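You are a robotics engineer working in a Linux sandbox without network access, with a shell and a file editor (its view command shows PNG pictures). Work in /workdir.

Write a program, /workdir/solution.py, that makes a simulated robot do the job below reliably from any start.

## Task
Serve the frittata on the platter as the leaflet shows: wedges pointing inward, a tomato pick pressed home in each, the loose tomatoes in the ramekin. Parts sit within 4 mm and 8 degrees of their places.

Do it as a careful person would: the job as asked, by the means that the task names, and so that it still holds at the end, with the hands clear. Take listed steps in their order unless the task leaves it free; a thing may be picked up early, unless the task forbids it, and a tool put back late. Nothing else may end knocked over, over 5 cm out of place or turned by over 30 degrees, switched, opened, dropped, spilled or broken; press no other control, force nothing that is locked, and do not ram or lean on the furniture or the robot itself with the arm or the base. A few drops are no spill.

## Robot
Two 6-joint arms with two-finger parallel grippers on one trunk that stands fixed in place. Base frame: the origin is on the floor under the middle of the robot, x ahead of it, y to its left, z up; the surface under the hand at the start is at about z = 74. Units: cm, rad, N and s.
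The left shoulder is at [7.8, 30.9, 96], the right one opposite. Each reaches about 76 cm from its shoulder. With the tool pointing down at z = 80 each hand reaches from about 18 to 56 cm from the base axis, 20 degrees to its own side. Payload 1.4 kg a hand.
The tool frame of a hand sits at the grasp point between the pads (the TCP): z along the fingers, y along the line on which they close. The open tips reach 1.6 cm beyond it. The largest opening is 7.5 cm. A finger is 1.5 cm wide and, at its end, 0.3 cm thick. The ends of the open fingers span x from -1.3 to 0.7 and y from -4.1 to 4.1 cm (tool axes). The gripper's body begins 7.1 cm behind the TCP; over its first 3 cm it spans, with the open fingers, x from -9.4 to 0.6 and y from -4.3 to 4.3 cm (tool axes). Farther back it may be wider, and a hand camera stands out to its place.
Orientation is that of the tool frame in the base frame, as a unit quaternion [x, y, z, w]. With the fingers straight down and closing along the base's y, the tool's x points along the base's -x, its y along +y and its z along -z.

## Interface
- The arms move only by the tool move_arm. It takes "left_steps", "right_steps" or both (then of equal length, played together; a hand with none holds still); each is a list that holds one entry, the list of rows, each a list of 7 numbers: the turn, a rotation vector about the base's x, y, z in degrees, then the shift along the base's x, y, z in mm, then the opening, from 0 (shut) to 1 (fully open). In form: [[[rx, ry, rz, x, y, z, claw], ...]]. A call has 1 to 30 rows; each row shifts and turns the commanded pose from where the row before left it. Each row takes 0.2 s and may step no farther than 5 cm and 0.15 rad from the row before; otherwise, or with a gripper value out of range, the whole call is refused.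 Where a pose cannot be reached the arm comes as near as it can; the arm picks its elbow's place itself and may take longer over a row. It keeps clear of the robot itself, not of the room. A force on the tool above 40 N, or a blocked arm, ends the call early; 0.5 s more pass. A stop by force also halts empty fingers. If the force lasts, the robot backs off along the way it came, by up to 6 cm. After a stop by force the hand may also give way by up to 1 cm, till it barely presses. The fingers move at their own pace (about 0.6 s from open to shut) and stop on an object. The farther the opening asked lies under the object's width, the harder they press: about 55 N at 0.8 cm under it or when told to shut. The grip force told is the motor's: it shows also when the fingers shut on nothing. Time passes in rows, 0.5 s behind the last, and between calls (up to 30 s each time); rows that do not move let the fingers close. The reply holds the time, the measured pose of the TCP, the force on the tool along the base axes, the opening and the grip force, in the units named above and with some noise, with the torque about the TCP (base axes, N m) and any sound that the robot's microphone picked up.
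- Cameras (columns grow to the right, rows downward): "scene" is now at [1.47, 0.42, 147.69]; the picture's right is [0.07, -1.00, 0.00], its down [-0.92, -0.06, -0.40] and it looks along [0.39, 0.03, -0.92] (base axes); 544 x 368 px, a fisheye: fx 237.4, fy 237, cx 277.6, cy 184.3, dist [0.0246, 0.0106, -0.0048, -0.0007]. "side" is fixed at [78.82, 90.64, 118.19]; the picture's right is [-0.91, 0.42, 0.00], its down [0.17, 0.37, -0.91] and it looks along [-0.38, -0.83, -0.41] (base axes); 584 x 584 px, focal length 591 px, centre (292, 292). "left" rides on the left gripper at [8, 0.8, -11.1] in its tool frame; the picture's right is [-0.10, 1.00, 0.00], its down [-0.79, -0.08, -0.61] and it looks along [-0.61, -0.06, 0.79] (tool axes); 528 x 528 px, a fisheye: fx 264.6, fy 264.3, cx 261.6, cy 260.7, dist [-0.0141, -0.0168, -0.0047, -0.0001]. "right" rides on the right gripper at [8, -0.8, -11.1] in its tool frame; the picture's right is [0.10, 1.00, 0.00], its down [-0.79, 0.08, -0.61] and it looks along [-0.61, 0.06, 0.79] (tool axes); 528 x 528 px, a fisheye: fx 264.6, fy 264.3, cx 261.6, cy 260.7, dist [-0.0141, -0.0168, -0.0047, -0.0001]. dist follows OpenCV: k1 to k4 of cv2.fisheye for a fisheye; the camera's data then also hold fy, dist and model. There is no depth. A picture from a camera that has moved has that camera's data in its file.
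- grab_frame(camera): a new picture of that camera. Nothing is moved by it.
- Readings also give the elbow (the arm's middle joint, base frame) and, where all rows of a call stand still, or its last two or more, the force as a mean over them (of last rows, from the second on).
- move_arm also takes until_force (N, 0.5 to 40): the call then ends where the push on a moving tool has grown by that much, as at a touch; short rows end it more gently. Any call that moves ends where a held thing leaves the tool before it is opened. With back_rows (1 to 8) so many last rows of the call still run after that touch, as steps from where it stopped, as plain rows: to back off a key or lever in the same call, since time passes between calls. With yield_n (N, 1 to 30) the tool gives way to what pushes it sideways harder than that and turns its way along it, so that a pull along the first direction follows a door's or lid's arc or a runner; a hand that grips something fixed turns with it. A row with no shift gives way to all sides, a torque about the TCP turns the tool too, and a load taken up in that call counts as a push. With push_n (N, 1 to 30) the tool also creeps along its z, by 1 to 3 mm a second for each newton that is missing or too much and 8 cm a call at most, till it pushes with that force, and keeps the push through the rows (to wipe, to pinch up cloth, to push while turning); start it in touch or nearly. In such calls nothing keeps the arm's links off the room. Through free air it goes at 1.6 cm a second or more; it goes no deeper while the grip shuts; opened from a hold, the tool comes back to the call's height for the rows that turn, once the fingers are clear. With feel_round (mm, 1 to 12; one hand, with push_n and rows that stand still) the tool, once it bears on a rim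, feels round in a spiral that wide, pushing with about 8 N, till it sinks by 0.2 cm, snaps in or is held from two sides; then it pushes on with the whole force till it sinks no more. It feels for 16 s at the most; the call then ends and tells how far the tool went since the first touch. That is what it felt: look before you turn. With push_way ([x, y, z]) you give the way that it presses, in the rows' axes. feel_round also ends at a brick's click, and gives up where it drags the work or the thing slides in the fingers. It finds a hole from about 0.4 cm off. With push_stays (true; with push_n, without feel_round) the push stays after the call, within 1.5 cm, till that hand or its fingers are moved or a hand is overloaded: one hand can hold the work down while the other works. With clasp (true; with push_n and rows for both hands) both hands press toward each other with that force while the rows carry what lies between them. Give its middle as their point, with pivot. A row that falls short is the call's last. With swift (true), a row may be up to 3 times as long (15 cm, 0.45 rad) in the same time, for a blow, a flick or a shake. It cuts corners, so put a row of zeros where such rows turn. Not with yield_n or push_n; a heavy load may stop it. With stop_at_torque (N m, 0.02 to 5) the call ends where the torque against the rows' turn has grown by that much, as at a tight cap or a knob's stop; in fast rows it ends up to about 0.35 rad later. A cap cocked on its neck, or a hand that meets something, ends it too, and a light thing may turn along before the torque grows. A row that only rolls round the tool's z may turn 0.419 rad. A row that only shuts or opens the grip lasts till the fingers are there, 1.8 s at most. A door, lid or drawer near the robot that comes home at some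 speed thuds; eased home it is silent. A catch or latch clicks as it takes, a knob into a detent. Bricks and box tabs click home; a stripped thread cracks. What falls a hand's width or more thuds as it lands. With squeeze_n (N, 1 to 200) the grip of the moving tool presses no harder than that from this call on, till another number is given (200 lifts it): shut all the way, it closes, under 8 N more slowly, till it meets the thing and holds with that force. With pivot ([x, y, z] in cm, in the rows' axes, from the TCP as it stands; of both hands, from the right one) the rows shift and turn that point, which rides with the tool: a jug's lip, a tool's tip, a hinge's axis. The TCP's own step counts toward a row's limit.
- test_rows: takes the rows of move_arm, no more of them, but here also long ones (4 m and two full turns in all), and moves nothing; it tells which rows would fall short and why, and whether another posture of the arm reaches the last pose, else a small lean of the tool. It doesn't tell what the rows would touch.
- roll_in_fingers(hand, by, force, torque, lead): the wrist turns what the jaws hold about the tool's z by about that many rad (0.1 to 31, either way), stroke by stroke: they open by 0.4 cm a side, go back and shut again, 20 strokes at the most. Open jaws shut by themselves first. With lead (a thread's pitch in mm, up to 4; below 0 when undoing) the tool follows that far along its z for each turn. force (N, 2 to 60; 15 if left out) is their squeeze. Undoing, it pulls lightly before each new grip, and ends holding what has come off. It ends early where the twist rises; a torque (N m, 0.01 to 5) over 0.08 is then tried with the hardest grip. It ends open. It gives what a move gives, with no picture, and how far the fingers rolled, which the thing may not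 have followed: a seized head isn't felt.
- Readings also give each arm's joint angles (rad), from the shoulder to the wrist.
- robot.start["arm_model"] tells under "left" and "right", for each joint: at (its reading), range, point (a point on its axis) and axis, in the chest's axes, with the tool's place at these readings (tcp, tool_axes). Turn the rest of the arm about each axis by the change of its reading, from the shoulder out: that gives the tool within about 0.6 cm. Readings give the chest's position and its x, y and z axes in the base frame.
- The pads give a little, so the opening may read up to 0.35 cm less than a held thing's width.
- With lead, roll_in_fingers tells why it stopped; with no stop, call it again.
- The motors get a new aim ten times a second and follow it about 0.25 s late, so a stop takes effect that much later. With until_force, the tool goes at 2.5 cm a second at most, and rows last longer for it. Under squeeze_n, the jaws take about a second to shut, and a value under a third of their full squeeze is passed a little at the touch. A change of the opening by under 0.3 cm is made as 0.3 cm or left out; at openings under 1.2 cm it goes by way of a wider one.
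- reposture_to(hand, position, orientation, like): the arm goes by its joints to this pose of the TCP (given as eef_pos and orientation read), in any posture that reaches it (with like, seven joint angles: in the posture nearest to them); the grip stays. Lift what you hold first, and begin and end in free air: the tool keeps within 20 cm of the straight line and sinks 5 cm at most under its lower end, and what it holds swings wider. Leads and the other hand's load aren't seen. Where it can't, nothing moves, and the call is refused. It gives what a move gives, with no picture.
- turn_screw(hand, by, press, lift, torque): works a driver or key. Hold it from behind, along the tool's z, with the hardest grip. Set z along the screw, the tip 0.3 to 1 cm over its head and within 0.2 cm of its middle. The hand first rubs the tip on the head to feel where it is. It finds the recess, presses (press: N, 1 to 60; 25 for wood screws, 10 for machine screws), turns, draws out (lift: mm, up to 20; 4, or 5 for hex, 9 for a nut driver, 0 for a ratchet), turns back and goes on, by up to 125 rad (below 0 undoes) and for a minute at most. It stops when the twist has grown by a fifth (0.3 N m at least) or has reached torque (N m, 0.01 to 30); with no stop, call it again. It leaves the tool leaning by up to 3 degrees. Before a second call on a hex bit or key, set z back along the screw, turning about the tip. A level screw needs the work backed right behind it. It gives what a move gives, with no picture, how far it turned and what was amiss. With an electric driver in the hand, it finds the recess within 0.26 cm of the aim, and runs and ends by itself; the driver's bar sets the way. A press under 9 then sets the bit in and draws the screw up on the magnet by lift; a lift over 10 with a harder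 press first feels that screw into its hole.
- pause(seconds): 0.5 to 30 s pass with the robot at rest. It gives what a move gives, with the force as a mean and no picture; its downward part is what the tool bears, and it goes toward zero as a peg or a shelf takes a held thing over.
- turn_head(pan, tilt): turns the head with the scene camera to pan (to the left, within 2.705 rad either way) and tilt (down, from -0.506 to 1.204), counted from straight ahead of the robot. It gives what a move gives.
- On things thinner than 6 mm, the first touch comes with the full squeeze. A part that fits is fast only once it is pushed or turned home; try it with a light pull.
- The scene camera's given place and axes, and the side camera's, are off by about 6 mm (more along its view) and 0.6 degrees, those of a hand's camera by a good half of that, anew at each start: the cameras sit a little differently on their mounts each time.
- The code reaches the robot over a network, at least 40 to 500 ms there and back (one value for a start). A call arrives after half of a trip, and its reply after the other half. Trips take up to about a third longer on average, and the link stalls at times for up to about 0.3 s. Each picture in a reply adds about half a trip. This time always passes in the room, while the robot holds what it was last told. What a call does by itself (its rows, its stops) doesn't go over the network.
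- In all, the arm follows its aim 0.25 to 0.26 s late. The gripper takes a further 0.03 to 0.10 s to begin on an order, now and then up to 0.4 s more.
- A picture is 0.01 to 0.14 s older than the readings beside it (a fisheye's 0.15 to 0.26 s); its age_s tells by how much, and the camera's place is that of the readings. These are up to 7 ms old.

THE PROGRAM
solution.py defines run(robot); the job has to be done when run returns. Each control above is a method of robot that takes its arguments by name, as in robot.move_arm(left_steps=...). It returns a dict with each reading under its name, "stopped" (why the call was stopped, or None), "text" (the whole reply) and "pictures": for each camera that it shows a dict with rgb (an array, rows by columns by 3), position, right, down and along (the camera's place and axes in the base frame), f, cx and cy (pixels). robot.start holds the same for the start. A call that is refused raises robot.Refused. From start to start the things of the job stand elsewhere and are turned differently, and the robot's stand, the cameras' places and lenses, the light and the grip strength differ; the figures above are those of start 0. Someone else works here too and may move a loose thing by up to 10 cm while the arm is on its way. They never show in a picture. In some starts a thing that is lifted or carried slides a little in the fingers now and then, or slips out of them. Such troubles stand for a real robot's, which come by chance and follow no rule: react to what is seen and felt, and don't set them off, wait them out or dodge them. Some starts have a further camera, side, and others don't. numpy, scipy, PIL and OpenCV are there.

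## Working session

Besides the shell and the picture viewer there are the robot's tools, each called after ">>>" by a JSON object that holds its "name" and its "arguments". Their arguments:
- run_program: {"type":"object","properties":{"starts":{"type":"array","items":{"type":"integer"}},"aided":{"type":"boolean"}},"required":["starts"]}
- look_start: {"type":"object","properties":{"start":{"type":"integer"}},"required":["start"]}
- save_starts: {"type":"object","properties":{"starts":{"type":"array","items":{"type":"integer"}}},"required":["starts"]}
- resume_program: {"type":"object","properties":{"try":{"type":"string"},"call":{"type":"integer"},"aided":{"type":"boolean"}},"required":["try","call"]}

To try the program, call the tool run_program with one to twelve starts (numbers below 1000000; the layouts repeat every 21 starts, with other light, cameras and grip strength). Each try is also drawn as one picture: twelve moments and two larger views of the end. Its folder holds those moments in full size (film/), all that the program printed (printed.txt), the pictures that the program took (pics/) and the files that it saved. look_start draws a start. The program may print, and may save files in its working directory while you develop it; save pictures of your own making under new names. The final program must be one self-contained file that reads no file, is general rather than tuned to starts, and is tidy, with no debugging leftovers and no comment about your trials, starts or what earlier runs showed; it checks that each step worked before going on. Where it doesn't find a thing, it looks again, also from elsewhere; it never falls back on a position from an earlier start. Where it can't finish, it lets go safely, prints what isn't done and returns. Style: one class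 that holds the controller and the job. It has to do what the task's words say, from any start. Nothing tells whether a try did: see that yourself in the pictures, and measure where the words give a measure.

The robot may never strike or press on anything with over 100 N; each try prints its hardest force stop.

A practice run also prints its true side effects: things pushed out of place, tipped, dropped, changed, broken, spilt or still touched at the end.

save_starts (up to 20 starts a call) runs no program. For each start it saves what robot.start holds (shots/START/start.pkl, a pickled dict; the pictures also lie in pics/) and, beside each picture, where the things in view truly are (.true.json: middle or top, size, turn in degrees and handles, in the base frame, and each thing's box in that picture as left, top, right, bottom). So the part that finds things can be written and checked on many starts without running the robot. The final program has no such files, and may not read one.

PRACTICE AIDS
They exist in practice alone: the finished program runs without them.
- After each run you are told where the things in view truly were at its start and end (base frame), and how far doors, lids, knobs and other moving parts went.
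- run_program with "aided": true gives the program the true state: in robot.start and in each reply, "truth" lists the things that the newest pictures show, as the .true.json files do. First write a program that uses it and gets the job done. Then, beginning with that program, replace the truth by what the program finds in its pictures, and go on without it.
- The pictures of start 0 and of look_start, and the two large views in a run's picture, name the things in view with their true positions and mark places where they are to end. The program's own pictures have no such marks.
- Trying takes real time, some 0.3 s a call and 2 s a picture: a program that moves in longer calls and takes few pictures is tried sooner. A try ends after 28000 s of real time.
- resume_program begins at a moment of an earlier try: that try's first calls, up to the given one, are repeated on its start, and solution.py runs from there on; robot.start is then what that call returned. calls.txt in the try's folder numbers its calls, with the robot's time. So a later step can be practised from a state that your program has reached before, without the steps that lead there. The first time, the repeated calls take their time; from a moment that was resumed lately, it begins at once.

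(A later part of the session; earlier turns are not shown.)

```bash
cd /workdir; cat src/e_motion.py src/f_look.py
```

```text
# ---------------------------------------------------------------- the controller and the job

HOME = {"left": pose(DOWNWARD, [28, 37, 97]), "right": pose(DOWNWARD, [28, -33, 97])}
# Postures of the survey: the TCP's place, then yaw, bank and tilt in degrees.
SURVEY = {
    "right": [(33, -33, 100, 15, -10, 35), (40, -9, 90, 15, 40, 45), (44, 2, 89, -25, -5, 40), (33, -22, 88, -40, 0, 0),
              (57, -27, 89, 0, -10, 30), (59, -31, 89, 5, -5, 20), (55, -11, 88, 75, 10, 40), (33, 1, 89, 70, -10, 15),
              (48, -33, 91, 70, -10, -25), (48, -22, 87, 110, 0, -20), (33, -34, 88, 50, -10, -15)],
    "left": [(37, 46, 92, 10, 5, 10), (42, 8, 88, 0, -15, 45), (42, 9, 89, 65, 0, -20), (38, 18, 87, 40, 0, -25),
             (57, 20, 90, -20, -35, 30), (54, 40, 98, 0, -5, 25), (49, 42, 93, -25, -20, 30), (30, 46, 92, 0, -30, 35),
             (41, 22, 89, -75, 40, 45), (54, 40, 90, -80, 15, -25), (48, -1, 95, -90, 20, 10)],
}
ORDER = ("ramekin", "tomato", "wedge", "pick")
PATIENCE = 14
MOST_STEPS = 120
GENTLY, SNUGLY, FIRMLY, NO_LIMIT = 3, 14, 21, 200
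# An order to close farther than this counts as one to shut, with the full squeeze.
LEAST_GAP = 0.17


def survey_poses(arm):
    return [pose(tool_rotation(*deg(row[3:])), row[:3]) for row in SURVEY[arm.name]]


class FrittataServer:
    """Drives both arms and does the job. A step that goes wrong raises RuntimeError and is tried anew."""

    def __init__(self, robot):
        self.robot, self.reply = robot, robot.start
        self.left, self.right = self.arms = [read_arm(robot.start, hand) for hand in HANDS]
        for arm in self.arms:
            arm.command = read_angles(arm, self.read_pose(arm))
            arm.seat = inverse(self.read_pose(arm)) @ camera_pose(robot.start["pictures"][arm.name])
            arm.rival = arm_spheres(self.other(arm), joint_angles(self.other(arm), HOME[self.other(arm).name]))
            arm.midlines = [0.0]
            arm.way, arm.claw, arm.load, arm.held, arm.grip = np.zeros(6), 1.0, None, None, 0.0
            arm.lag, arm.lag_doubt = np.r_[LAG_MEAN.ravel(), np.zeros(6)], np.diag(np.r_[LAG_SPREAD ** 2, np.diag(OFFSET_DOUBT)])
        self.take(robot.start)
        self.scene = Record(things=[], field=distance_field(unknown_heights()), lane=None)
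        self.platter, self.lost = None, []
        self.troubled, self.checked, self.failures, self.searches = False, False, Counter(), Counter()

    # ------------------------------------------------------------ readings and commands

    def read_pose(self, arm):
        return pose(Rotation.from_quat(self.reply[arm.name + "_orientation"]).as_matrix(), self.reply[arm.name + "_eef_pos"])

    def take(self, reply):
        self.reply = reply
        for arm in self.arms:
            arm.reading = read_angles(arm, self.read_pose(arm))
            arm.gap, arm.squeeze = reply[arm.name + "_finger_gap"], reply[arm.name + "_gripper_force"]

    def other(self, arm):
        return self.right if arm is self.left else self.left

    def send(self, arms, commands, **options):
        """Plays a list of commanded joint angles for each arm; tells whether all of it ran."""
        paths = [np.clip([arm.command, *path], np.maximum(arm.low, [-9, -9, 0.05, -9, -9, -9]) + 0.005,
                         arm.high - 0.005) for arm, path in zip(arms, commands)]
        coarse, times = [tool_pose(arm, path) for arm, path in zip(arms, paths)], [0]
        for i in range(len(paths[0]) - 1):
            twists = np.array([twist_to(poses[i], poses[i + 1]) for poses in coarse])
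            count = int(max(norm(twists[:, :3]).max() / 0.125, norm(twists[:, 3:]).max() / 4)) + 1
            times += list(i + np.arange(1, count + 1) / count)
        paths = [np.stack([np.interp(times, np.arange(len(path)), joint) for joint in path.T], -1) for path in paths]
        for first in range(0, len(times) - 1, 30):
            rows = {}
            for arm, path in zip(arms, paths):
                poses = tool_pose(arm, np.vstack([arm.command, path[first + 1:first + 31]]))
                rows[arm.name + "_steps"] = [[np.r_[np.degrees(step[:3]), 10 * step[3:], arm.claw].tolist()
                                              for step in map(twist_to, poses, poses[1:])]]
            self.take(self.robot.move_arm(**rows, **options))
            short = re.search(r"out of reach.*?row (\d+)", self.reply["text"])
            for arm, path in zip(arms, paths):
                arm.command = path[first:first + 31][int(short[1]) if short else -1]
                arm.lag_doubt[24:, 24:] += OFFSET_DOUBT * bool(short)
            if self.reply["stopped"]:
                self.take_stop()
            if self.reply["stopped"] or short:
                return False
        return True

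    def take_stop(self):
        """After a stop the robot counts its rows from where the hands are."""
        for arm in self.arms:
            arm.command, arm.lag[24:] = arm.reading, 0
            arm.lag_doubt[24:], arm.lag_doubt[:, 24:] = 0, 0
            arm.lag_doubt[24:, 24:] = OFFSET_DOUBT
            if arm.load and "(%s hand): the held thing left" % arm.name in self.reply["stopped"]:
                self.lose_load(arm)

    def follow(self, arms, paths, touching=False, **options):
        """Leads the arms through true joint angles, with commands that allow for their flaws and their friction.

        At the end the joints are eased, or else the next jolt would make them slip on.
        """
        commands, ways = [], []
        for arm, path in zip(arms, paths):
            at, way, steps = true_angles(arm), np.zeros(6), []
            for goal in path:
                moving = (np.abs(goal - at) > 0.002) | (way * (goal - at) > 0)
                way, at = np.where(moving, np.sign(goal - at), way), np.where(moving, goal, at)
                reading, flank = at, np.where(way, way, arm.way)
                for _ in range(2):
                    reading = reading + at - true_angles(arm, reading, flank)
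                steps.append(command_for(arm, reading, np.where(way, way, REST_DRIVE * flank)))
            commands.append(steps + steps[-1:] * 3 + [command_for(arm, reading, REST_DRIVE * flank)])
            ways.append(way)
        arrived = self.send(arms, commands, **options)
        for arm, way, steps in zip(arms, ways, commands):
            arm.way = np.where(way, way, arm.way)
            if arrived and not touching and way.any():
                self.learn_lag(arm, steps[-2], way)
        if not arrived:
            raise RuntimeError(self.reply["stopped"] or "a pose was out of reach")

    @staticmethod
    def learn_lag(arm, command, way):
        """A Kalman step on how far the joints that moved trail their command."""
        terms = lag_terms(arm, arm.reading, way)[way != 0]
        surprise = (command - arm.reading)[way != 0] * 1e3 - terms @ arm.lag
        arm.lag_doubt[24:, 24:] += np.diag([0.02] * 3 + [0.3] * 3)
        spread = terms @ arm.lag_doubt @ terms.T + 6 * np.eye(len(terms))
        if surprise @ np.linalg.solve(spread, surprise) > 60:
            # In a small step the hand has met something; in a large one the commanded pose is not what it was taken for.
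            if not way.all():
                return
            arm.lag_doubt[24:, 24:] += np.diag([20] * 3 + [50] * 3) ** 2
            spread = terms @ arm.lag_doubt @ terms.T + 6 * np.eye(len(terms))
        gain = arm.lag_doubt @ terms.T @ np.linalg.inv(spread)
        arm.lag += gain @ surprise
        arm.lag_doubt -= gain @ terms @ arm.lag_doubt

    def fingers(self, arm, gap, squeeze=NO_LIMIT):
        arm.claw = min(gap / FULL_GAP, 1.0)
        for _ in range(1 if gap else 2):
            self.send([arm], [[arm.command]], squeeze_n=squeeze)

    def close_on(self, arm, width):
        """Closes the fingers by position until they press lightly; tells whether they did so near this width.

        A mere limit on the squeeze can be passed at the touch, by enough to dent food.
        """
        margin, step = 0.2 + 0.2 * width, arm.gap - width + 0.03
        for _ in range(4):
            # The fingers go by whole millimetres, and by three more if that leaves them short of the order.
            self.fingers(arm, max(arm.gap - round(step, 1) + 0.02, LEAST_GAP))
            if arm.squeeze > 1.1 or arm.gap < width - margin:
                break
            step = 0.3
        return arm.squeeze > 1.1 and abs(arm.gap - width) < margin

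    def relax(self, arms):
        """Takes the push out of arms that were sent farther than they got."""
        self.send(arms, [[command_for(arm, arm.reading, REST_DRIVE * arm.way)] * 2 for arm in arms])

    # ------------------------------------------------------------ moves

    def swing(self, arm, *stations):
        """Goes through postures by the joints. What a picture told of the hand's own place holds only nearby."""
        if np.abs(stations[-1] - arm.reading).max() > 0.4:
            arm.slack = np.zeros(6)
        path, pace = [true_angles(arm)], 0.06 if arm.load else 0.09
        for station in stations:
            start = path[-1]
            path += [start + t * (station - start) for t in eased(int(4 + np.abs(station - start).max() / pace))]
        self.follow([arm], [path[1:]])

    def line(self, arm, goal, pace=1.2, **options):
        """Leads the tool straight to a pose."""
        start = true_pose(arm)
        twist = twist_to(start, goal)
        count = int(max(6, 2 + norm(twist[3:]) / pace, 2 + norm(twist[:3]) / 0.06))
        self.follow([arm], [joint_angles(arm, np.array([nudged(start, t * twist) for t in eased(count)]))], **options)

    def settle(self, arm, goal, tolerance=0.12, point=PAD, tries=4, **options):
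        """Brings a point of the tool to where it is in this pose, with less heed to its height."""
        for _ in range(tries):
            q = true_angles(arm)
            lack = norm((apply(goal, point) - apply(tool_pose(arm, q), point)) * [1, 1, 0.5])
            step = trim(arm, q, goal, point)
            if lack < tolerance or not step.any():
                return
            if lack > 0.6:
                self.line(arm, goal, **options)
            else:
                self.follow([arm], [q + np.outer(eased(6), step)], **options)

    def descend(self, arm, goal, height=1.6):
        self.settle(arm, backed(goal, height), 0.2, tries=2)
        self.settle(arm, goal)

    def rise(self, arm):
        self.line(arm, raised(arm, true_pose(arm), HOVER), touching=True)

    def hover(self, arm, goal):
        self.travel(arm, joint_angles(arm, raised(arm, goal, HOVER)))

    def travel(self, arm, goal, meeting=False):
        """Goes to a posture by a way that keeps clear of everything; the other arm makes way."""
        start, other = true_angles(arm), self.other(arm)
        stations = plan_way(self.scene, arm, start, goal, arm.gap if arm.load else arm.claw * FULL_GAP)
        between = apart(arm_spheres(arm, postures(start, stations)), arm_spheres(other, true_angles(other)))
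        if not meeting and (between.min() < min(7, between[0] - 0.5) or between[-1] < 10):
            self.park(other)
        self.swing(arm, *stations)

    def park(self, arm):
        if norm(pos(true_pose(arm)) - pos(HOME[arm.name])) > 3:
            self.travel(arm, joint_angles(arm, HOME[arm.name]), meeting=True)

    # ------------------------------------------------------------ looking

    def all(self, *kinds, home=None):
        return [thing for thing in self.scene.things if thing.kind in kinds and home in (None, thing.home)]

    def look(self, arm):
        view = make_view(self.robot.grab_frame(camera=arm.name)["pictures"][arm.name], arm, self.other(arm))
        arm.reading = view.reading
        return view

    def survey(self):
        """Looks over the whole table, finds the things, maps all else and calibrates the arms."""
        views, things = [], self.scene.things
        for arm in self.arms:
            if things:
                self.park(arm)
            self.swing(arm, joint_angles(arm, HOME[arm.name]))
        for shift in (0, 3, -3)[:1 if things else 3]:
            for arm in self.arms:
                for tool in survey_poses(arm):
                    self.swing(arm, joint_angles(arm, shifted(tool, [-abs(shift), shift, abs(shift)])))
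                    views.append(self.look(arm))
                self.swing(arm, joint_angles(arm, HOME[arm.name]))
                arm.table = table_colour([view for view in views if view.arm is arm])
            things[:] = still_there(views, things)
            make_out(views, things, self.arms)
            if not any(missing(things, kind) for kind in COUNTS):
                break
        for arm in self.arms:
            arm.flaw_mean, arm.flaw_hold = arm.flaws, 1e6 * np.diag(FLAW_SPREAD ** -2)
        if not self.all("platter"):
            raise RuntimeError("the platter was not found")
        self.platter, self.lost = self.all("platter")[0], []
        align_ribs(views, self.platter, but(things, self.platter))
        self.scene.field = distance_field(map_heights(views, things))
        return views

    def lose(self, thing):
        self.scene.things = but(self.scene.things, thing)
        self.lost.append(thing)

    def lose_load(self, arm):
        arm.load.pose = true_pose(arm) @ arm.held
        self.lost.append(arm.load)
        arm.load = None

    def seek(self, thing):
        """Looks for a lost thing around its last place, and then over the whole table."""
        point, views = np.r_[thing.pose[:2, 3], TABLE + 1], []
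        arm = min(self.arms, key=lambda arm: norm(point - arm.base))
        area = (norm(MAP - point) < 25) & (self.scene.field[..., 0] > 0)
        for count in range(5 if thing.kind != "platter" else 0):
            self.travel(arm, viewpoint(self.scene, arm, point, views, distances=(8, 12) if count < 3 else (14, 18)))
            views.append(self.look(arm))
            if count in (2, 4):
                for found in find_things(views, self.scene.things, area):
                    found.tries = thing.tries
                    self.scene.things.append(found)
                if not missing(self.scene.things, thing.kind):
                    return
        self.survey()

    def move_platter(self, frame):
        for thing in [thing for thing in self.scene.things if rides(self.platter, thing)]:
            thing.pose = frame @ inverse(self.platter.pose) @ thing.pose
        self.platter.pose = frame

    def observe(self, arm, focus=(), loose=(), reach=30, felt=False):
        """Takes a picture where the hand is, and fits what it holds, the things in focus and the hand's own place to it."""
        view = self.look(arm)
        if arm.load:
            arm.load.pose = view.tool @ arm.held
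        self.refit([view], focus, loose, [arm.load] if arm.load else [], reach, felt)
        arm.slack = view.slack
        if arm.load:
            self.refit_load(arm, view)
        return view

    def refit_load(self, arm, view):
        """Fits what the hand holds anew, since it may have slid in the fingers."""
        load = arm.load
        load.pose = view.tool @ arm.held
        pin_depth(tie(load, 0.08, 0.08, 0.15, 0.15), view)
        if load.kind == "pick":
            # Its outline tells too little of its lean toward the camera.
            load.hold[:3, :3] += np.outer(view.tool[:3, 1], view.tool[:3, 1]) / 0.004 ** 2
        adjust([view], [load], (6, 3, 1.5), self.scene.things, reach=16)
        share = load.shown / len(outline(load.parts[0], UP * 99)[0])
        if share > 0.4 and load.match > 0.6:
            arm.held = inverse(view.tool) @ load.pose
            if share > 0.52 and load.kind != "ramekin":
                arm.midlines.append(off_midline(load, arm.held))
        arm.held = centred(arm, load, arm.held)
        load.pose = view.tool @ arm.held

    def refit(self, views, focus=(), loose=(), others=(), reach=30, felt=False):
        """Fits the things in focus anew, of which the loose ones may be a little off; those around them are landmarks.

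        A thing in focus that is not found counts as lost, unless the fingers have just felt it.
        """
        things, leeway = self.scene.things, 0.03 * len(views) ** 2
        near = [thing for thing in things if among(thing, focus) or any(
            norm(pos(thing.pose) - pos(view.tool)) < 14 + 1.5 * thing.parts[0].size for view in views)]
        before = [thing.pose for thing in near]

        def tied(thing):
            hold_still(thing, among(thing, loose), leeway)
            return pin_depth(thing, views[0]) if felt and among(thing, focus) and thing.kind == "wedge" else thing

        for thing in loose:
            adjust(views, [tied(thing)], (5, 2.5), [*others, *but(things, thing)], reach)
        adjust(views, [tied(thing) for thing in near], (4, 2, 1.2), [*others, *but(things, *near)],
               arms=[arm for arm in self.arms if any(view.arm is arm for view in views)])
        kept = focus if len(views) > 1 else loose
        if among(self.platter, kept):
            align_ribs(views, self.platter, [*others, *but(things, self.platter)])
        after, gone = [thing.pose for thing in near], [thing for thing in focus if vanished(thing, things) and not felt]
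        for thing, frame in zip(near, before):
            thing.pose = frame
        for thing in gone:
            if reach < 30 or not among(thing, loose):
                return self.refit(views, focus, [*but(loose, thing), thing], others)
            self.lose(thing)
            raise RuntimeError("the %s is not where it was" % thing.kind)
        for thing, frame in sorted(zip(near, after), key=lambda pair: pair[0] is not self.platter):
            if among(thing, kept) and among(thing, focus) and clearly_seen(thing):
                if thing is self.platter:
                    self.move_platter(frame)
                thing.pose = frame

    def inspect(self, arm, thing, count=2):
        """Looks down on a thing from several sides and fits it anew; on the platter also all that is served there."""
        views = []
        for _ in range(count):
            self.travel(arm, viewpoint(self.scene, arm, pos(thing.pose), views))
            views.append(self.look(arm))
        served = [self.platter, *self.all("ramekin", "wedge", home=True)]
        self.refit(views, [thing, *served] if rim_gap(thing, pos(self.platter.pose)) < 0 else [thing], [thing])
        if thing.kind == "wedge" and thing.match < 0.78:
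            # Its tip may have come to rest on something.
            tipped = thing.pose @ placed(about(1, deg([22, 10])), HEEL, HEEL)
            rival = fitted(views, "wedge", tipped, but(self.scene.things, thing))
            if rival.match > thing.match + 0.1:
                thing.pose, thing.match = rival.pose, rival.match
        if not clearly_seen(thing):
            self.lose(thing)
            raise RuntimeError("the %s is not seen clearly" % thing.kind)

    def sight_pick(self, arm):
        """Fits the pick in a hand to the pictures of both hands, at whatever angle it is."""
        views, rivals = [self.look(arm), self.look(self.other(arm))], []
        for angle in tip_angle(arm.held), *deg([25, 45, 65, 90, 115]):
            remount(views)
            pick = make_thing("pick", views[0].tool @ pose(about(1, angle - tip_angle(arm.held)) @ rot(arm.held), pos(arm.held)))
            adjust(views, [tie(pick, 0.3, 0.3, 0.3, 0.3)], (5, 3, 1.5, 1.2), reach=10, arms=self.arms)
            rivals.append(Record(score=pick.shown * pick.match, held=inverse(views[0].tool) @ pick.pose, slack=views[1].slack))
        best = max(rivals, key=lambda rival: rival.score)
        if best.score < 20:
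            raise RuntimeError("the pick is not seen in the hand")
        arm.held, self.other(arm).slack = best.held, best.slack
```

```bash
cd /workdir; cat src/g_handle.py
```

```text
    # ------------------------------------------------------------ handling things

    def take_up(self, grasp):
        """Looks at the thing from above its grasp, goes down, grips it and lifts it."""
        arm, thing, planned = grasp.arm, grasp.thing, grasp.thing.pose
        arm.claw, thing.tries = grasp.gap / FULL_GAP, thing.tries + 1
        self.hover(arm, grasp.tool)
        self.observe(arm, [thing], [thing])
        tool = shifted(grasp.tool, pos(thing.pose) - pos(planned))
        if norm(twist_to(planned, thing.pose) * [5, 5, 5, 1, 1, 1]) > 1.2:
            self.inspect(arm, thing)
            raise RuntimeError("the %s has shifted" % thing.kind)
        self.descend(arm, tool)
        if norm(pos(true_pose(arm)) - pos(tool)) > 0.7 or not self.close_on(arm, grasp.width):
            self.fingers(arm, grasp.gap)
            self.rise(arm)
            self.lose(thing)
            raise RuntimeError("the grip on the %s failed" % thing.kind)
        if thing.kind in ("wedge", "ramekin"):
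            # Under a limit on the squeeze, the fingers keep up the grip even if the thing shifts in them.
            self.fingers(arm, 0, SNUGLY if thing.kind == "wedge" else FIRMLY)
        self.observe(arm, [thing], [thing], 12, felt=True)
        arm.load, arm.held, arm.grip, thing.home = thing, centred(arm, thing, inverse(true_pose(arm)) @ thing.pose), arm.gap, False
        self.scene.things, thing.origin = but(self.scene.things, thing), thing.pose
        self.rise(arm)

    def choose_release(self, arm, places):
        arm.load.pose = true_pose(arm) @ arm.held
        release = plan_release(self.scene, arm, places())
        if release is None:
            raise RuntimeError("the %s cannot be set down as it is held" % arm.load.kind)
        return release

    def set_down(self, arm, places, focus=()):
        """Sets what the hand holds on the best of the places, which a function lists, and looks where it came to lie."""
        thing, tips_over = arm.load, on_its_side(arm.load)
        for _ in range(3):
            release = self.choose_release(arm, places)
            if norm(twist_to(true_pose(arm), raised(arm, release.frame @ inverse(arm.held), HOVER)) * [6, 6, 6, 1, 1, 1]) < 2:
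                break
            self.hover(arm, release.frame @ inverse(arm.held))
            self.observe(arm, focus)
        local = inverse(self.platter.pose) @ release.frame

        def goal(height):
            return raised(arm, self.platter.pose @ local @ inverse(arm.held), height)

        self.line(arm, goal(1.5))
        if focus:
            self.observe(arm, focus)
        self.settle(arm, goal(0.6), 0.15, pos(arm.held), 2)
        self.line(arm, goal(-0.1), touching=True)
        self.settle(arm, goal(-0.1), 0.15, pos(arm.held), 3, touching=True)
        self.let_go(arm, release.gap)
        thing.pose = self.platter.pose @ local
        thing.pose = shifted(thing.pose, -fall(thing) * UP)
        if among(self.platter, focus):
            self.inspect(arm, thing)
        elif tips_over:
            self.lose(thing)
        else:
            self.observe(arm, [*focus, thing], [thing], 12)

    def let_go(self, arm, gap):
        arm.load.pose = true_pose(arm) @ arm.held
        self.scene.things.append(arm.load)
        arm.load = None
        self.fingers(arm, gap)
        self.rise(arm)

    def lay_aside(self, arm, user):
        """Lays what the hand holds where it is handy for the arm that is to use it and no lost thing can be, or else where it was."""
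        arm.load.pose, arm.load.tries = true_pose(arm) @ arm.held, arm.load.tries - 1
        spare = spare_places(self.scene, arm, user, arm.load, 30)
        for thing in self.lost:
            spare.costs += 200 * (norm(pos(spare.frames) - pos(thing.pose)) < thing.parts[0].size + 15)
        self.set_down(arm, lambda: choice(np.vstack([spare.frames, [arm.load.origin]]), np.r_[spare.costs, 150]))

    def shove(self, arm, wedge, push):
        arm.claw = 0.0
        self.hover(arm, push.start)
        self.observe(arm, [wedge], [wedge])
        self.descend(arm, push.start)
        self.line(arm, push.end, 0.4, touching=True)
        self.line(arm, shifted(true_pose(arm), 0.8 * unit(pos(push.start) - pos(push.end)) + 0.5 * UP), touching=True)
        self.rise(arm)
        wedge.pose = push.after
        self.lose(wedge)

    def slide_platter(self, goal):
        """Pinches the rim and draws the platter to a place."""
        way, planned = (goal - pos(self.platter.pose)) * [1, 1, 0], pos(self.platter.pose)
        pinches = [pinch for pinch in (plan_slide(self.scene, arm, self.platter, way) for arm in self.arms) if pinch]
        if not pinches:
            raise RuntimeError("the platter's rim cannot be reached")
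        pinch = min(pinches, key=lambda pinch: pinch.cost)
        arm, pinch.arm.claw = pinch.arm, RIM_GAP / FULL_GAP
        self.hover(arm, pinch.tool)
        self.observe(arm, [self.platter], [self.platter])
        if norm(pos(self.platter.pose) - planned) > 1:
            raise RuntimeError("the platter has shifted")
        self.descend(arm, shifted(pinch.tool, pos(self.platter.pose) - planned - 0.15 * UP))
        self.fingers(arm, 0, 30)
        start, frame, gone = true_pose(arm), self.platter.pose, 0.0
        try:
            for _ in range(int(norm(way) / 2.5) + 4):
                # Steps are added to the command, so that the soft joints keep the load that they have taken up.
                step = joint_angles(arm, shifted(start, min(gone + 2.5, norm(way)) * unit(way) - 0.2 * UP)) - true_angles(arm)
                if not 0.15 < arm.gap < 1.4 or not self.send([arm], [arm.command + np.outer(steady(10), step)]):
                    raise RuntimeError("the hand is not on the rim")
                gone = (apply(true_pose(arm), FINGERTIP) - apply(start, FINGERTIP)) @ unit(way)
                self.move_platter(shifted(frame, gone * unit(way)))
                if gone > norm(way) - 0.4:
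                    break
        finally:
            self.relax([arm])
            self.fingers(arm, RIM_GAP)
            self.rise(arm)
            self.observe(arm, [self.platter], [self.platter])

    def pivot(self, arm):
        """While one hand holds a pick lightly by its tomato, a fingertip of the other swings its stick downward."""
        helper = self.other(arm)
        tool, rotation = plan_pivot(self.scene, arm, helper)
        self.park(helper)
        self.travel(arm, joint_angles(arm, tool))

        def pegs(angles, backs):
            return joint_angles(helper, peg_poses(true_pose(arm), arm.held, rotation, angles, backs))

        helper.claw, aim = 0.0, TIP_ANGLE
        self.travel(helper, pegs(tip_angle(arm.held) + deg(30), 7)[0], meeting=True)
        self.sight_pick(arm)
        for _ in range(3):
            side = np.sign(tip_angle(arm.held) - TIP_ANGLE)
            first, last = tip_angle(arm.held) + side * deg(32), aim + side * deg(6)
            self.swing(helper, pegs(first, 2.5)[0])
            self.follow([helper], [np.vstack([pegs(first, [1.6, 0.8, 0.2]), pegs(first + eased(16) * (last - first), 0)])], touching=True)
            self.follow([helper], [pegs(last + side * deg(14), [0, 0, 1, 2.5, 4.5, 6, 7])], touching=True)
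            self.fingers(arm, 0, FIRMLY)
            self.sight_pick(arm)
            if abs(tip_angle(arm.held) - TIP_ANGLE) < deg(10):
                return self.park(helper)
            aim -= np.clip(tip_angle(arm.held) - TIP_ANGLE, -0.25, 0.25)
            self.fingers(arm, 0, GENTLY)
        raise RuntimeError("the pick does not turn in the fingers")

    def press_home(self, arm):
        """Pushes down at the tip of the held pick, harder and harder, until it is heard to snap in.

        The joints give way as far as the push loads them. The robot may stop the hand for that, but the push has acted by then.
        """
        rest, give = arm.command, jacobian(arm, arm.reading, apply(arm.held, PICK_TIP))[:3].T @ -UP / STIFFNESS
        for force in range(5, 36, 5):
            self.send([arm], [arm.command + np.outer([0.25, 0.5, 0.75, 1, 1, 1], rest + force * give - arm.command)])
            snapped = "snap" in self.reply["text"]
            if snapped or not arm.load:
                break
        self.relax([arm])
        if not snapped:
            raise RuntimeError("the pick did not go home")

    def enter_hole(self, arm, wedge):
        """Lowers the tip of the held pick into the hole.

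        Where it stalls, it is tried a little nearer and farther. The hole's funnel draws the wedge toward
        a tip that is off, which tells where to aim.
        """
        def goal(height):
            upright = turn_between(rot(true_pose(arm)) @ arm.held[:3, 2], UP) @ rot(true_pose(arm))
            return placed(upright, pos(arm.held), apply(wedge.pose, PICK_SEAT) + height * UP + aim + offset * polar(heading(upright[:, 2])))

        aim = np.zeros(3)
        for offset in (0, -0.2, 0.3, -0.5, 0.6, -0.2, 0.2):
            hole = apply(wedge.pose, HOLE)
            self.line(arm, goal(2.8), touching=True)
            self.observe(arm, [wedge], [wedge])
            aim = np.clip(aim + bool(offset) * (hole - apply(wedge.pose, HOLE)) * [1, 1, 0], -0.4, 0.4)
            self.settle(arm, goal(2.5), 0.1, apply(arm.held, PICK_TIP))
            self.line(arm, goal(0.7), 0.4, touching=True)
            if apply(true_pose(arm), pos(arm.held))[2] < apply(wedge.pose, PICK_SEAT)[2] + 1.3:
                return self.line(arm, goal(-0.1), touching=True)
            self.line(arm, shifted(true_pose(arm), 1.5 * UP), touching=True)
        raise RuntimeError("the pick missed the hole")

    def pierce(self, arm, wedge):
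        """Leads the held pick into the hole of a wedge and presses it home."""
        release = self.choose_release(arm, lambda: pick_places(wedge, arm.held))
        self.hover(arm, shifted(release.frame @ inverse(arm.held), 1.5 * UP))
        self.observe(arm, [wedge], [wedge])
        self.enter_hole(arm, wedge)
        self.press_home(arm)
        wedge.pose = shifted(wedge.pose, (apply(true_pose(arm), pos(arm.held)) - apply(wedge.pose, PICK_SEAT)) * [1, 1, 0])
        arm.load, wedge.parts, wedge.home = None, PIERCED_WEDGE, False
        self.true_up(arm, wedge)
        self.fingers(arm, release.gap)
        self.rise(arm)
        self.inspect(arm, wedge)

    def true_up(self, arm, wedge):
        """Drags a wedge to the middle of its slot by its pick, which the hand holds."""
        for _ in range(2):
            self.observe(arm, [wedge], [wedge], 12, felt=True)
            slot, held = nearest_slot(self.platter, wedge), inverse(true_pose(arm)) @ wedge.pose
            lack = twist_to(wedge.pose, slot) * [0, 0, 1, 1, 1, 0]
            if norm(lack * [0, 0, 2, 1, 1, 0]) < 0.18:
                return
            self.settle(arm, shifted(nudged(wedge.pose, lack), -0.15 * UP) @ inverse(held), 0.1, pos(held), 2, touching=True)
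            wedge.pose = nudged(wedge.pose, twist_to(wedge.pose, true_pose(arm) @ held) * [0, 0, 1, 1, 1, 0])
```

```bash
cd /workdir; cat src/h_job.py src/z_run.py; cat dev/wrap_dev.py; cat mk.sh rs.sh lg.sh
```

```text
    # ------------------------------------------------------------ the job

    def best_grasp(self, arm, things, places, limit):
        """A good grasp on one of the things, the nearest first; `places` tells for each where it is to go."""
        options = []
        for thing in things:
            grasp = plan_grasp(self.scene, arm, thing, places(thing), limit)
            if grasp:
                grasp.cost += 1.5 * thing.tries
                options.append(grasp)
                if grasp.cost < 1.5:
                    break
        return min(options, key=lambda grasp: grasp.cost, default=None)

    def fetch(self, arm, kind, places):
        """Takes up a thing of this kind; where none can be taken as it lies, makes one handier and returns nothing."""
        things = sorted(self.all(kind, home=False), key=lambda thing: norm(pos(thing.pose) - pos(self.platter.pose)))
        things = self.strays(kind)[:1] or things
        grasp = self.best_grasp(arm, [thing for thing in things if not on_its_side(thing)], lambda thing: places, 7)
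        if grasp is None:
            return self.make_handy(arm, things)
        self.take_up(grasp)
        return grasp.thing

    def make_handy(self, user, things):
        """Moves one of the things to a free place near the arm that is to use it, or else gives one a push."""
        for wedge in filter(on_its_side, things):
            self.find_hole(user, wedge)
        options = []
        for arm in (user, self.other(user)):
            if all(grasp.cost > 3 for grasp in options):
                options += filter(None, [self.best_grasp(arm, things, lambda thing: spare_places(self.scene, arm, user, thing), 20)])
        if options:
            grasp = min(options, key=lambda grasp: grasp.cost)
            self.take_up(grasp)
            return self.lay_aside(grasp.arm, user)
        for thing in things:
            push = plan_shove(self.scene, user, thing) if thing.kind == "wedge" else None
            if push:
                return self.shove(user, thing, push)
        self.lose(things[0])
        raise RuntimeError("no %s can be reached" % things[0].kind)

    def find_hole(self, arm, wedge):
        """Looks at both faces of a wedge on its side, and turns its model so that the face with the hole is its top."""
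        flips, views = pose(about(0, FLIPS), np.zeros(3)), []
        for face in wedge.pose @ flips:
            self.travel(arm, viewpoint(self.scene, arm, apply(face, HOLE), (), unit(face[:3, 2] + 0.6 * UP), (4, 7)))
            views.append(self.look(arm))
        self.refit(views, [wedge], [wedge])
        depths = [hole_depth(views, face, but(self.scene.things, wedge)) for face in wedge.pose @ flips]
        wedge.pose, wedge.hole_seen = wedge.pose @ flips[np.argmax(depths)], np.ptp(depths) > 0.15

    def clear(self, things):
        """Lays one of these things aside; tells whether there was any."""
        for thing in things:
            if thing.tries < 4:
                thing.tries += 1
                self.make_handy(self.left if thing.kind == "wedge" else self.right, [thing])
                return True
        return False

    def bring_platter(self, goal):
        """Takes one step toward having the platter at a place."""
        lane = np.linspace(pos(self.platter.pose), goal, 12)
        beside = [thing for thing in self.all(*ORDER) if not rides(self.platter, thing)]
        if not self.clear(thing for thing in beside if in_the_way(thing, lane)):
            self.slide_platter(goal)
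            for thing in beside:
                if rim_gap(thing, lane) < 0.3:
                    self.lose(thing)

    def strays(self, *kinds):
        """The things of these kinds that lie on or against the platter, but not in their place."""
        return [thing for thing in self.all(*kinds, home=False) if rim_gap(thing, pos(self.platter.pose)) < 0.3]

    def serve(self, kind):
        ahead, aside, _ = pos(self.platter.pose) - self.scene.lane[-1]
        if not -4 < ahead < 2.5 or abs(aside) > 3.5:
            self.bring_platter(self.scene.lane[-1])
        elif not self.clear(self.strays(*ORDER[ORDER.index(kind) + 1:])):
            getattr(self, "serve_" + kind)()

    def serve_ramekin(self):
        if self.fetch(self.right, "ramekin", ramekin_places(self.platter)):
            self.set_down(self.right, lambda: ramekin_places(self.platter), [self.platter])

    def serve_tomato(self):
        ramekin = self.all("ramekin", home=True)[0]
        if self.fetch(self.right, "tomato", None):
            self.set_down(self.right, lambda: tomato_places(self.right, self.platter, ramekin, self.all("tomato")), [ramekin])

    def serve_wedge(self):
        """Fills the slot in which a wedge lies amiss, or else the farthest empty one."""
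        spots, strays = pos(slots(self.platter)), self.strays("wedge")[:1]
        costs = norm(spots - pos(strays[0].pose)) if strays else -norm(spots - self.left.base)
        for wedge in but(self.all("wedge"), *strays):
            costs[distance_to(wedge, spots) < 2.2] = np.inf

        def places():
            return choice(slots(self.platter)[[costs.argmin()]])

        if np.isinf(costs.min()):
            self.make_handy(self.left, strays)
        elif self.fetch(self.left, "wedge", places()):
            self.set_down(self.left, places, [self.platter])

    def bare_wedges(self):
        return [wedge for wedge in self.all("wedge", home=True) if not pierced(wedge)]

    def serve_pick(self):
        arm = self.right
        wedge = max(self.bare_wedges(), key=lambda wedge: norm(pos(wedge.pose) - arm.base))
        if self.fetch(arm, "pick", None):
            self.pivot(arm)
            self.pierce(arm, wedge)

    def take_stock(self):
        """Marks what is in its place; a thing is set anew for less than would undo that mark."""
        for pick, wedge in itertools.product(self.all("pick"), self.all("wedge")):
            if norm(pos(pick.pose) - apply(wedge.pose, PICK_SEAT)) < 0.3:
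                self.scene.things, wedge.parts = but(self.scene.things, pick), PIERCED_WEDGE
        for kind in ORDER:
            for thing in self.all(kind):
                thing.home = in_place(self.scene.things, self.platter, thing, 0.2 + 0.04 * thing.tries + 0.12 * thing.home)

    def search(self, kind):
        self.searches[kind] += 1
        self.survey()

    def check(self):
        self.inspect(self.right, self.platter, 3)
        self.checked = True

    def next_step(self):
        """The name of the first thing that is still to be done and has not failed too often, and the method for it."""
        self.take_stock()
        ready = {"ramekin": True, "tomato": self.all("ramekin", home=True), "wedge": True, "pick": self.bare_wedges()}
        for kind in ORDER:
            if ready[kind] and self.failures[kind] < PATIENCE:
                if self.all(kind, home=False):
                    return kind, lambda: self.serve(kind)
                if missing(self.scene.things, kind) and self.searches[kind] < 2:
                    return kind, lambda: self.search(kind)
        return (None, None) if self.checked or self.failures["check"] >= PATIENCE else ("check", self.check)

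    def recover(self):
        """Frees the hands after a step went wrong, and looks for whatever got lost."""
        for arm in self.arms:
            if arm.load and (arm.gap < 0.4 * arm.grip or arm.squeeze < 0.5):
                self.lose_load(arm)
            if not arm.load and arm.squeeze > 0.5 and arm.gap > 0.1:
                self.fingers(arm, arm.gap + 1.4)
            if clearance(self.scene, arm, true_angles(arm)[None], arm.gap, load_points(arm))[0] < 1.5:
                self.rise(arm)
        for arm in self.arms:
            if arm.load:
                self.lay_aside(arm, arm)
        while self.lost:
            thing = self.lost.pop()
            if missing(self.scene.things, thing.kind):
                self.seek(thing)

    def step(self):
        """Does the next step; tells whether there was one."""
        name = "recovery"
        try:
            if self.failures[name] < PATIENCE and (self.troubled or self.lost):
                self.recover()
            self.troubled = False
            name, action = (None, None) if any(arm.load for arm in self.arms) else self.next_step()
            if name:
                self.checked = False
                action()
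        except (RuntimeError, ValueError, self.robot.Refused) as trouble:
            print("trying again:", trouble)
            self.failures[name] += 1
            self.troubled = True
        return name is not None

    def begin(self):
        self.survey()
        self.scene.lane = np.linspace(pos(self.platter.pose), workplace(self.scene, self.arms, self.platter), 12)

    def withdraw(self, arm):
        """Lowers and lets go of whatever the hand still holds, and takes the hand away."""
        try:
            if arm.load:
                height = apply(true_pose(arm), load_points(arm))[:, 2].min() - TABLE
                self.line(arm, shifted(true_pose(arm), -height * UP), touching=True)
                self.let_go(arm, arm.gap + 1.5)
            self.park(arm)
        except (RuntimeError, self.robot.Refused) as trouble:
            print("the %s hand is not clear: %s" % (arm.name, trouble))

    def report(self):
        served = Counter(thing.kind for thing in self.all(*ORDER, home=True))
        served["pick"] = sum(map(pierced, self.scene.things))
        undone = ["%s (%d of %d)" % (kind, COUNTS[kind] - served[kind], COUNTS[kind]) for kind in ORDER if served[kind] < COUNTS[kind]]
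        print("not in place: " + ", ".join(undone) if undone else "the frittata is served")

    def do_job(self):
        try:
            self.begin()
            for _ in range(MOST_STEPS):
                if not self.step():
                    break
        except (RuntimeError, self.robot.Refused) as trouble:
            print("giving up:", trouble)
        for arm in self.arms:
            self.withdraw(arm)
        self.report()


def run(robot):
    FrittataServer(robot).do_job()


import pickle, copy, os, json, time, glob, traceback, sys
np.set_printoptions(precision=2, suppress=True, linewidth=220)
DBG = None
def dbg(*a):
    print(*a, file=DBG, flush=True)
class Counting:
    def __init__(s, robot, n): s.r, s.n, s.start, s.Refused, s.truth, s.clock = robot, n, robot.start, robot.Refused, [], 0
    def __getattr__(s, name):
        f = getattr(s.r, name)
        def call(**k):
            r = f(**k); s.n += 1; s.clock = r.get("clock", s.clock)
            if r.get("truth"): s.truth = r["truth"]
            for ln in r["text"].split("\n"):
                if name != "grab_frame" and not ln.startswith(('clock', 'left_', 'right_', 'chest', 'head pan', 'left joints allow', 'right joints allow', 'stops so far')): dbg('   TEXT', s.n, ln[:200])
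            return r
        return call
def yawd(T): return round(float(np.degrees(heading(T[:3, 0]))), 1)
class Dev(FrittataServer):
    def say(s, *a): dbg('[%d %.0fs]' % (s.robot.n, s.robot.clock), *a)
    def truth_of(s, t):
        m = [u for u in s.robot.truth if u['name'].split()[-1] == t.kind]
        if not m: return ''
        u = min(m, key=lambda u: norm(np.array(u['centre']) - pos(t.pose)))
        return 'true %s %s/%s' % (u['centre'], u['yaw'], u['tilt'])
    def overlay(s, view, tag):
        k = 1.5; im = cv2.resize((255 * (view.rgb[..., ::-1] / 255.) ** .75).astype(np.uint8), None, fx=k, fy=k, interpolation=cv2.INTER_CUBIC)
        for t in s.scene.things + [a.load for a in s.arms if a.load]:
            for part in t.parts:
                P, _ = outline(part, apply(inverse(t.pose), pos(view.eye)))
                for p in project(view, apply(t.pose, P))[::2]: cv2.circle(im, tuple(np.int32((p.clip(-999, 2000) * k - .5) * 16)), 12, (255, 255, 0), -1, cv2.LINE_AA, 4)
        os.makedirs('ov', exist_ok=True); cv2.imwrite('ov/%04d_%s.jpg' % (s.robot.n, tag), im)
    def observe(s, arm, focus=(), loose=(), *a, **k):
        before = [t.pose for t in focus]; held = arm.held; s.seen = None
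        state = copy.deepcopy(dict(arms=s.arms, things=s.scene.things, focus=focus, loose=loose, platter=s.platter))
        try: return super().observe(arm, focus, loose, *a, **k)
        finally:
            v = s.seen; s.overlay(v, arm.name[0])
            os.makedirs('obs', exist_ok=True); pickle.dump((state, arm.name, s.pic, s.robot.truth), open('obs/%04d.pkl' % s.robot.n, 'wb'))
            s.say('  obs', arm.name[0], 'slack', v.slack * 1e3, *['| %s %s %s d%s m%.2f/%d %s' % (t.kind, pos(t.pose), yawd(t.pose), twist_to(b, t.pose) * [57, 57, 57, 1, 1, 1], t.match, t.due, s.truth_of(t)) for t, b in zip(focus, before)],
                  *(['| HELD %s at %s d%s m%.2f/%d b%.0f %s' % (pos(arm.held), pos(true_pose(arm) @ arm.held), twist_to(held, arm.held) * [57, 57, 57, 1, 1, 1], arm.load.match, arm.load.due, np.degrees(tip_angle(arm.held)), s.truth_of(arm.load))] if arm.load else []))
    def inspect(s, arm, thing, *a):
        b = thing.pose; s.views = []; s.pics = []; state = copy.deepcopy(dict(arms=s.arms, things=s.scene.things, platter=s.platter, thing=thing))
        try: super().inspect(arm, thing, *a)
        finally:
            os.makedirs('ins', exist_ok=True); pickle.dump((state, arm.name, s.pics, [v.way for v in s.views], s.robot.truth), open('ins/%04d.pkl' % s.robot.n, 'wb'))
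            for i, v in enumerate(s.views): s.overlay(v, 'i%d' % i)
            L = inverse(s.platter.pose) @ thing.pose; k = (np.floor(heading(pos(L)) / SECTOR) + .5) * SECTOR
            s.say('  INSPECT', thing.kind, 'd', twist_to(b, thing.pose) * [57, 57, 57, 1, 1, 1], 'm%.2f/%d' % (thing.match, thing.due), 'local', pos(L) @ about(2, k) - [9.08, 0, 2.1] if thing.kind == 'wedge' else pos(L), '%.0f' % np.degrees(wrap(heading(L[:3, 0]) - k)), 'platter', pos(s.platter.pose), yawd(s.platter.pose), 'elev', [round(np.degrees(np.arcsin(unit(pos(v.eye) - pos(thing.pose))[2]))) for v in s.views]); s.views = []
    def sight_pick(s, arm):
        b = arm.held; s.views = []; s.pics = []; state = copy.deepcopy(dict(arms=s.arms, things=s.scene.things))
        try: super().sight_pick(arm)
        finally:
            arm.load.pose = s.views[0].tool @ arm.held; v = s.views[1]; v.slack = v.arm.slack; v.tool, v.eye = mounted(v, v.arm.flaws)
            for i, v in enumerate(s.views): s.overlay(v, 's%d' % i)
            os.makedirs('two', exist_ok=True); pickle.dump((state, s.pics, s.robot.truth), open('two/%04d.pkl' % s.robot.n, 'wb'))
            s.say('  SIGHT', pos(arm.held), 'b%.0f->%.0f' % tuple(np.degrees([tip_angle(b), tip_angle(arm.held)])), 'y%.2f' % arm.held[1, 2], 'at', pos(arm.load.pose), 'tilt %.0f' % np.degrees(np.arccos(arm.load.pose[2, 2])), s.truth_of(arm.load), 'hs', v.slack * 1e3)
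    def line(s, arm, goal, *a, **k):
        super().line(arm, goal, *a, **k)
        if arm.load and arm.load.kind == 'pick': s.say('  line lack', pos(goal @ arm.held) - pos(true_pose(arm) @ arm.held), s.reply[arm.name + '_ft_force'])
    def look(s, arm):
        s.pic = s.robot.grab_frame(camera=arm.name)["pictures"][arm.name]; s.pics = getattr(s, 'pics', [])[-4:] + [s.pic]; s.seen = make_view(s.pic, arm, s.other(arm)); arm.reading = s.seen.reading; s.views = getattr(s, 'views', [])[-4:] + [s.seen]; return s.seen
    def follow(s, arms, paths, touching=False, **k):
        pre = [dict(hand=a.name, n=s.robot.n, q0=a.reading, c0=a.command, w0=a.way, t0=true_angles(a), goal=np.array(p)[-1], rows=len(p), touching=touching) for a, p in zip(arms, paths)]
        try: super().follow(arms, paths, touching, **k)
        finally:
            with open('follow.pkl', 'ab') as f:
                for a, d in zip(arms, pre): pickle.dump(dict(d, q1=a.reading, c1=a.command, w1=a.way, t1=true_angles(a), F=s.reply[a.name + '_ft_force'], loads=joint_loads(a, a.reading)), f)
    def send(s, arms, commands, **k):
        r = super().send(arms, commands, **k)
        if getattr(s, 'pressing', 0): a = arms[0]; s.say('  press', s.reply[a.name + '_ft_force'], apply(true_pose(a), pos(a.held)))
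        if getattr(s, 'verbose', 0):
            a = arms[0]; J = jacobian(a, a.reading, FINGERTIP); dq = a.command - a.reading
            s.say('   send', a.name[0], apply(true_pose(a), FINGERTIP), 'dq', dq * 1e3, 'F', np.linalg.lstsq(J[:3].T, dq * STIFFNESS, rcond=None)[0], s.reply[a.name + '_ft_force'], a.gap)
        return r
    def settle(s, arm, goal, *a, **k):
        n = s.robot.n; super().settle(arm, goal, *a, **k); p = a[1] if len(a) > 1 else PAD; s.say('  settle', arm.name[0], s.robot.n - n, apply(goal, p) - apply(true_pose(arm), p))
    def fingers(s, arm, gap, *a):
        super().fingers(arm, gap, *a); s.say('  fingers %.2f' % gap, *a, (arm.gap, arm.squeeze))
    def find_hole(s, arm, wedge):
        s.views = []
        try: super().find_hole(arm, wedge)
        finally:
            for i, v in enumerate(s.views): s.overlay(v, 'h%d' % i)
            s.say('  HOLE', [hole_depth(s.views, wedge.pose @ pose(about(0, a), np.zeros(3)), but(s.scene.things, wedge)) for a in FLIPS], wedge.hole_seen, wedge.pose[:3, 2], 'm%.2f' % wedge.match)
    def press_home(s, arm):
        s.pressing = True
        try: super().press_home(arm)
        finally: s.pressing = False
    def take_up(s, g):
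        R = rot(g.tool) @ DOWNWARD; bank = np.arcsin(R[2, 1]); yaw = heading(R[:, 1]) - np.pi / 2; m = (about(2, yaw) @ about(0, bank)).T @ R
        s.say('TAKE', g.arm.name, g.thing.kind, pos(g.thing.pose), 'gap %.1f cost %.1f' % (g.gap, g.cost), 'ybt', np.degrees([wrap(yaw), bank, np.arctan2(m[2, 0], m[0, 0])]).round(), 'at', apply(inverse(g.thing.pose) @ g.tool, PAD)); super().take_up(g)
    def choose_release(s, arm, places):
        r = super().choose_release(arm, places); s.say('  release', pos(r.frame), yawd(r.frame), 'gap %.1f cost %.1f' % (r.gap, r.cost)); return r
    def tr(s, tag=''):
        s.robot.grab_frame(camera='scene'); T = s.robot.truth; p = [u for u in T if 'platter' in u['name']][0]; a = np.radians(p['yaw'] + 90); out = []
        for u in T:
            d = np.array(u['centre']) - p['centre']
            if 'wedge' in u['name'] and norm(d[:2]) < 13:
                k = int(np.floor((heading(d) - a) / SECTOR)) % 6; mid = (k + .5) * SECTOR + a; out.append((k, *((d @ about(2, mid))[:2] - [9.08, 0]).round(1).tolist(), round(np.degrees(wrap(np.radians(u['yaw']) - mid)))))
        s.say('TR', tag, p['centre'], p['yaw'], sorted(out))
    def save(s):
        for a in s.arms: a.seen = None
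        d = {k: v for k, v in vars(s).items() if k not in ('robot', 'seen', 'pic', 'reply', 'views', 'pics')}; d['scene'] = Record(things=s.scene.things, field=None, lane=s.scene.lane); d['reply'] = {k: v for k, v in s.reply.items() if k != 'pictures'}
        if getattr(s, 'field_id', None) != id(s.scene.field):
            s.field_id = id(s.scene.field); s.field_file = d['field_file'] = os.path.abspath('field%d.npy' % s.robot.n); np.save(s.field_file, s.scene.field.astype(np.float16))
        os.makedirs('ck', exist_ok=True); pickle.dump((s.robot.n, d), open('ck/%04d.pkl' % s.robot.n, 'wb'))
for name in ('pivot', 'pierce', 'true_up', 'slide_platter', 'shove', 'seek', 'survey', 'recover', 'lay_aside', 'set_down', 'park'):
    def make(name):
        def f(s, *a, **k):
            s.say(name.upper()); return getattr(FrittataServer, name)(s, *a, **k)
        return f
    setattr(Dev, name, make(name))
def run(robot):
    global DBG
    DBG = open('dbg.txt', 'w'); cfg = json.load(open('/workdir/dev/cfg.json')); t0 = time.time()
    if robot.start['clock'] > 0.5:
        n, d = pickle.load(open(cfg['resume'], 'rb')); s = Dev.__new__(Dev); vars(s).update(d); s.robot = Counting(robot, n)
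        s.checked = False; s.searches = getattr(s, 'searches', Counter())
        s.scene.field = np.load(s.field_file).astype(np.float32); s.field_id = id(s.scene.field)
        for t in s.scene.things: t.parts = PIERCED_WEDGE if pierced(t) else SHAPES[t.kind]
        for t in s.scene.things: t.hole_seen = False
        for a in s.arms: a.midlines = getattr(a, 'midlines', [0.0])
        for a in s.arms: a.rival = arm_spheres(s.other(a), joint_angles(s.other(a), HOME[s.other(a).name]))
        if n == 48: s.scene.lane = np.linspace(pos(s.platter.pose), workplace(s.scene, s.arms, s.platter), 12)
    else:
        s = Dev(Counting(robot, 0)); s.begin(); s.say('found', {k: len(s.all(k)) for k in COUNTS}, pos(s.platter.pose), yawd(s.platter.pose), s.scene.lane[-1])
    import builtins; old = builtins.print
    def both(*a, **k):
        if 'file' not in k: s.say('PRINT', *a)
        old(*a, **k)
    globals()['print'] = both
    try:
        if cfg.get('script'): exec(open(cfg["script"]).read(), dict(globals(), s=s))
        else:
            for i in range(cfg.get('steps', 200)):
                s.save(); s.say('STEP', i, {k: len(s.all(k, home=True)) for k in ORDER}, sum(map(pierced, s.scene.things)), 'real %.0f' % (time.time() - t0))
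                if not s.step(): break
                if sum(s.failures.values()) > cfg.get('fails', 99): break
            s.save(); [s.withdraw(a) for a in s.arms]; s.report(); s.tr('end')
        s.save()
    except Exception:
        dbg(traceback.format_exc()); old(traceback.format_exc()[-700:])
    old('calls', s.robot.n, [len(s.all(k, home=True)) for k in ORDER[:3]], sum(map(pierced, s.scene.things)), 'real %.0f' % (time.time() - t0))
#!/bin/bash
# mk.sh [wrapper]: builds lib.py (no run) and solution.py
cd /workdir; cat src/[a-y]_*.py > dev/lib.py
if [ -n "$1" ]; then cat dev/lib.py dev/wrap_$1.py > solution.py; else cat dev/lib.py src/z_run.py > solution.py; fi
python -c "import ast;ast.parse(open('solution.py').read())"; wc -l solution.py
#!/bin/bash
# rs.sh RUN CALL [steps] [fails] [script]
cd /workdir; f=$(ls -d runs/$1*/ck/$(printf %04d $2).pkl); echo "{\"resume\":\"/workdir/$f\",\"steps\":${3:-200},\"fails\":${4:-2},\"script\":\"$5\"}" > dev/cfg.json; cat dev/cfg.json; ./mk.sh dev
#!/bin/bash
# lg.sh RUN [from call] [to call] [width]
f=$(ls -d /workdir/runs/$1*/dbg.txt | tail -1)
sed 's/slack \[[^]]*\]//; s/  */ /g; s/\[ /[/g; s/ \]/]/g' $f | awk -v a=${2:-0} -v b=${3:-99999} '{ if (match($0,/^\[[0-9]+/)) n=substr($0,2,RLENGTH-1)+0; if (n>=a && n<=b) print }' | cut -c1-${4:-330}
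```

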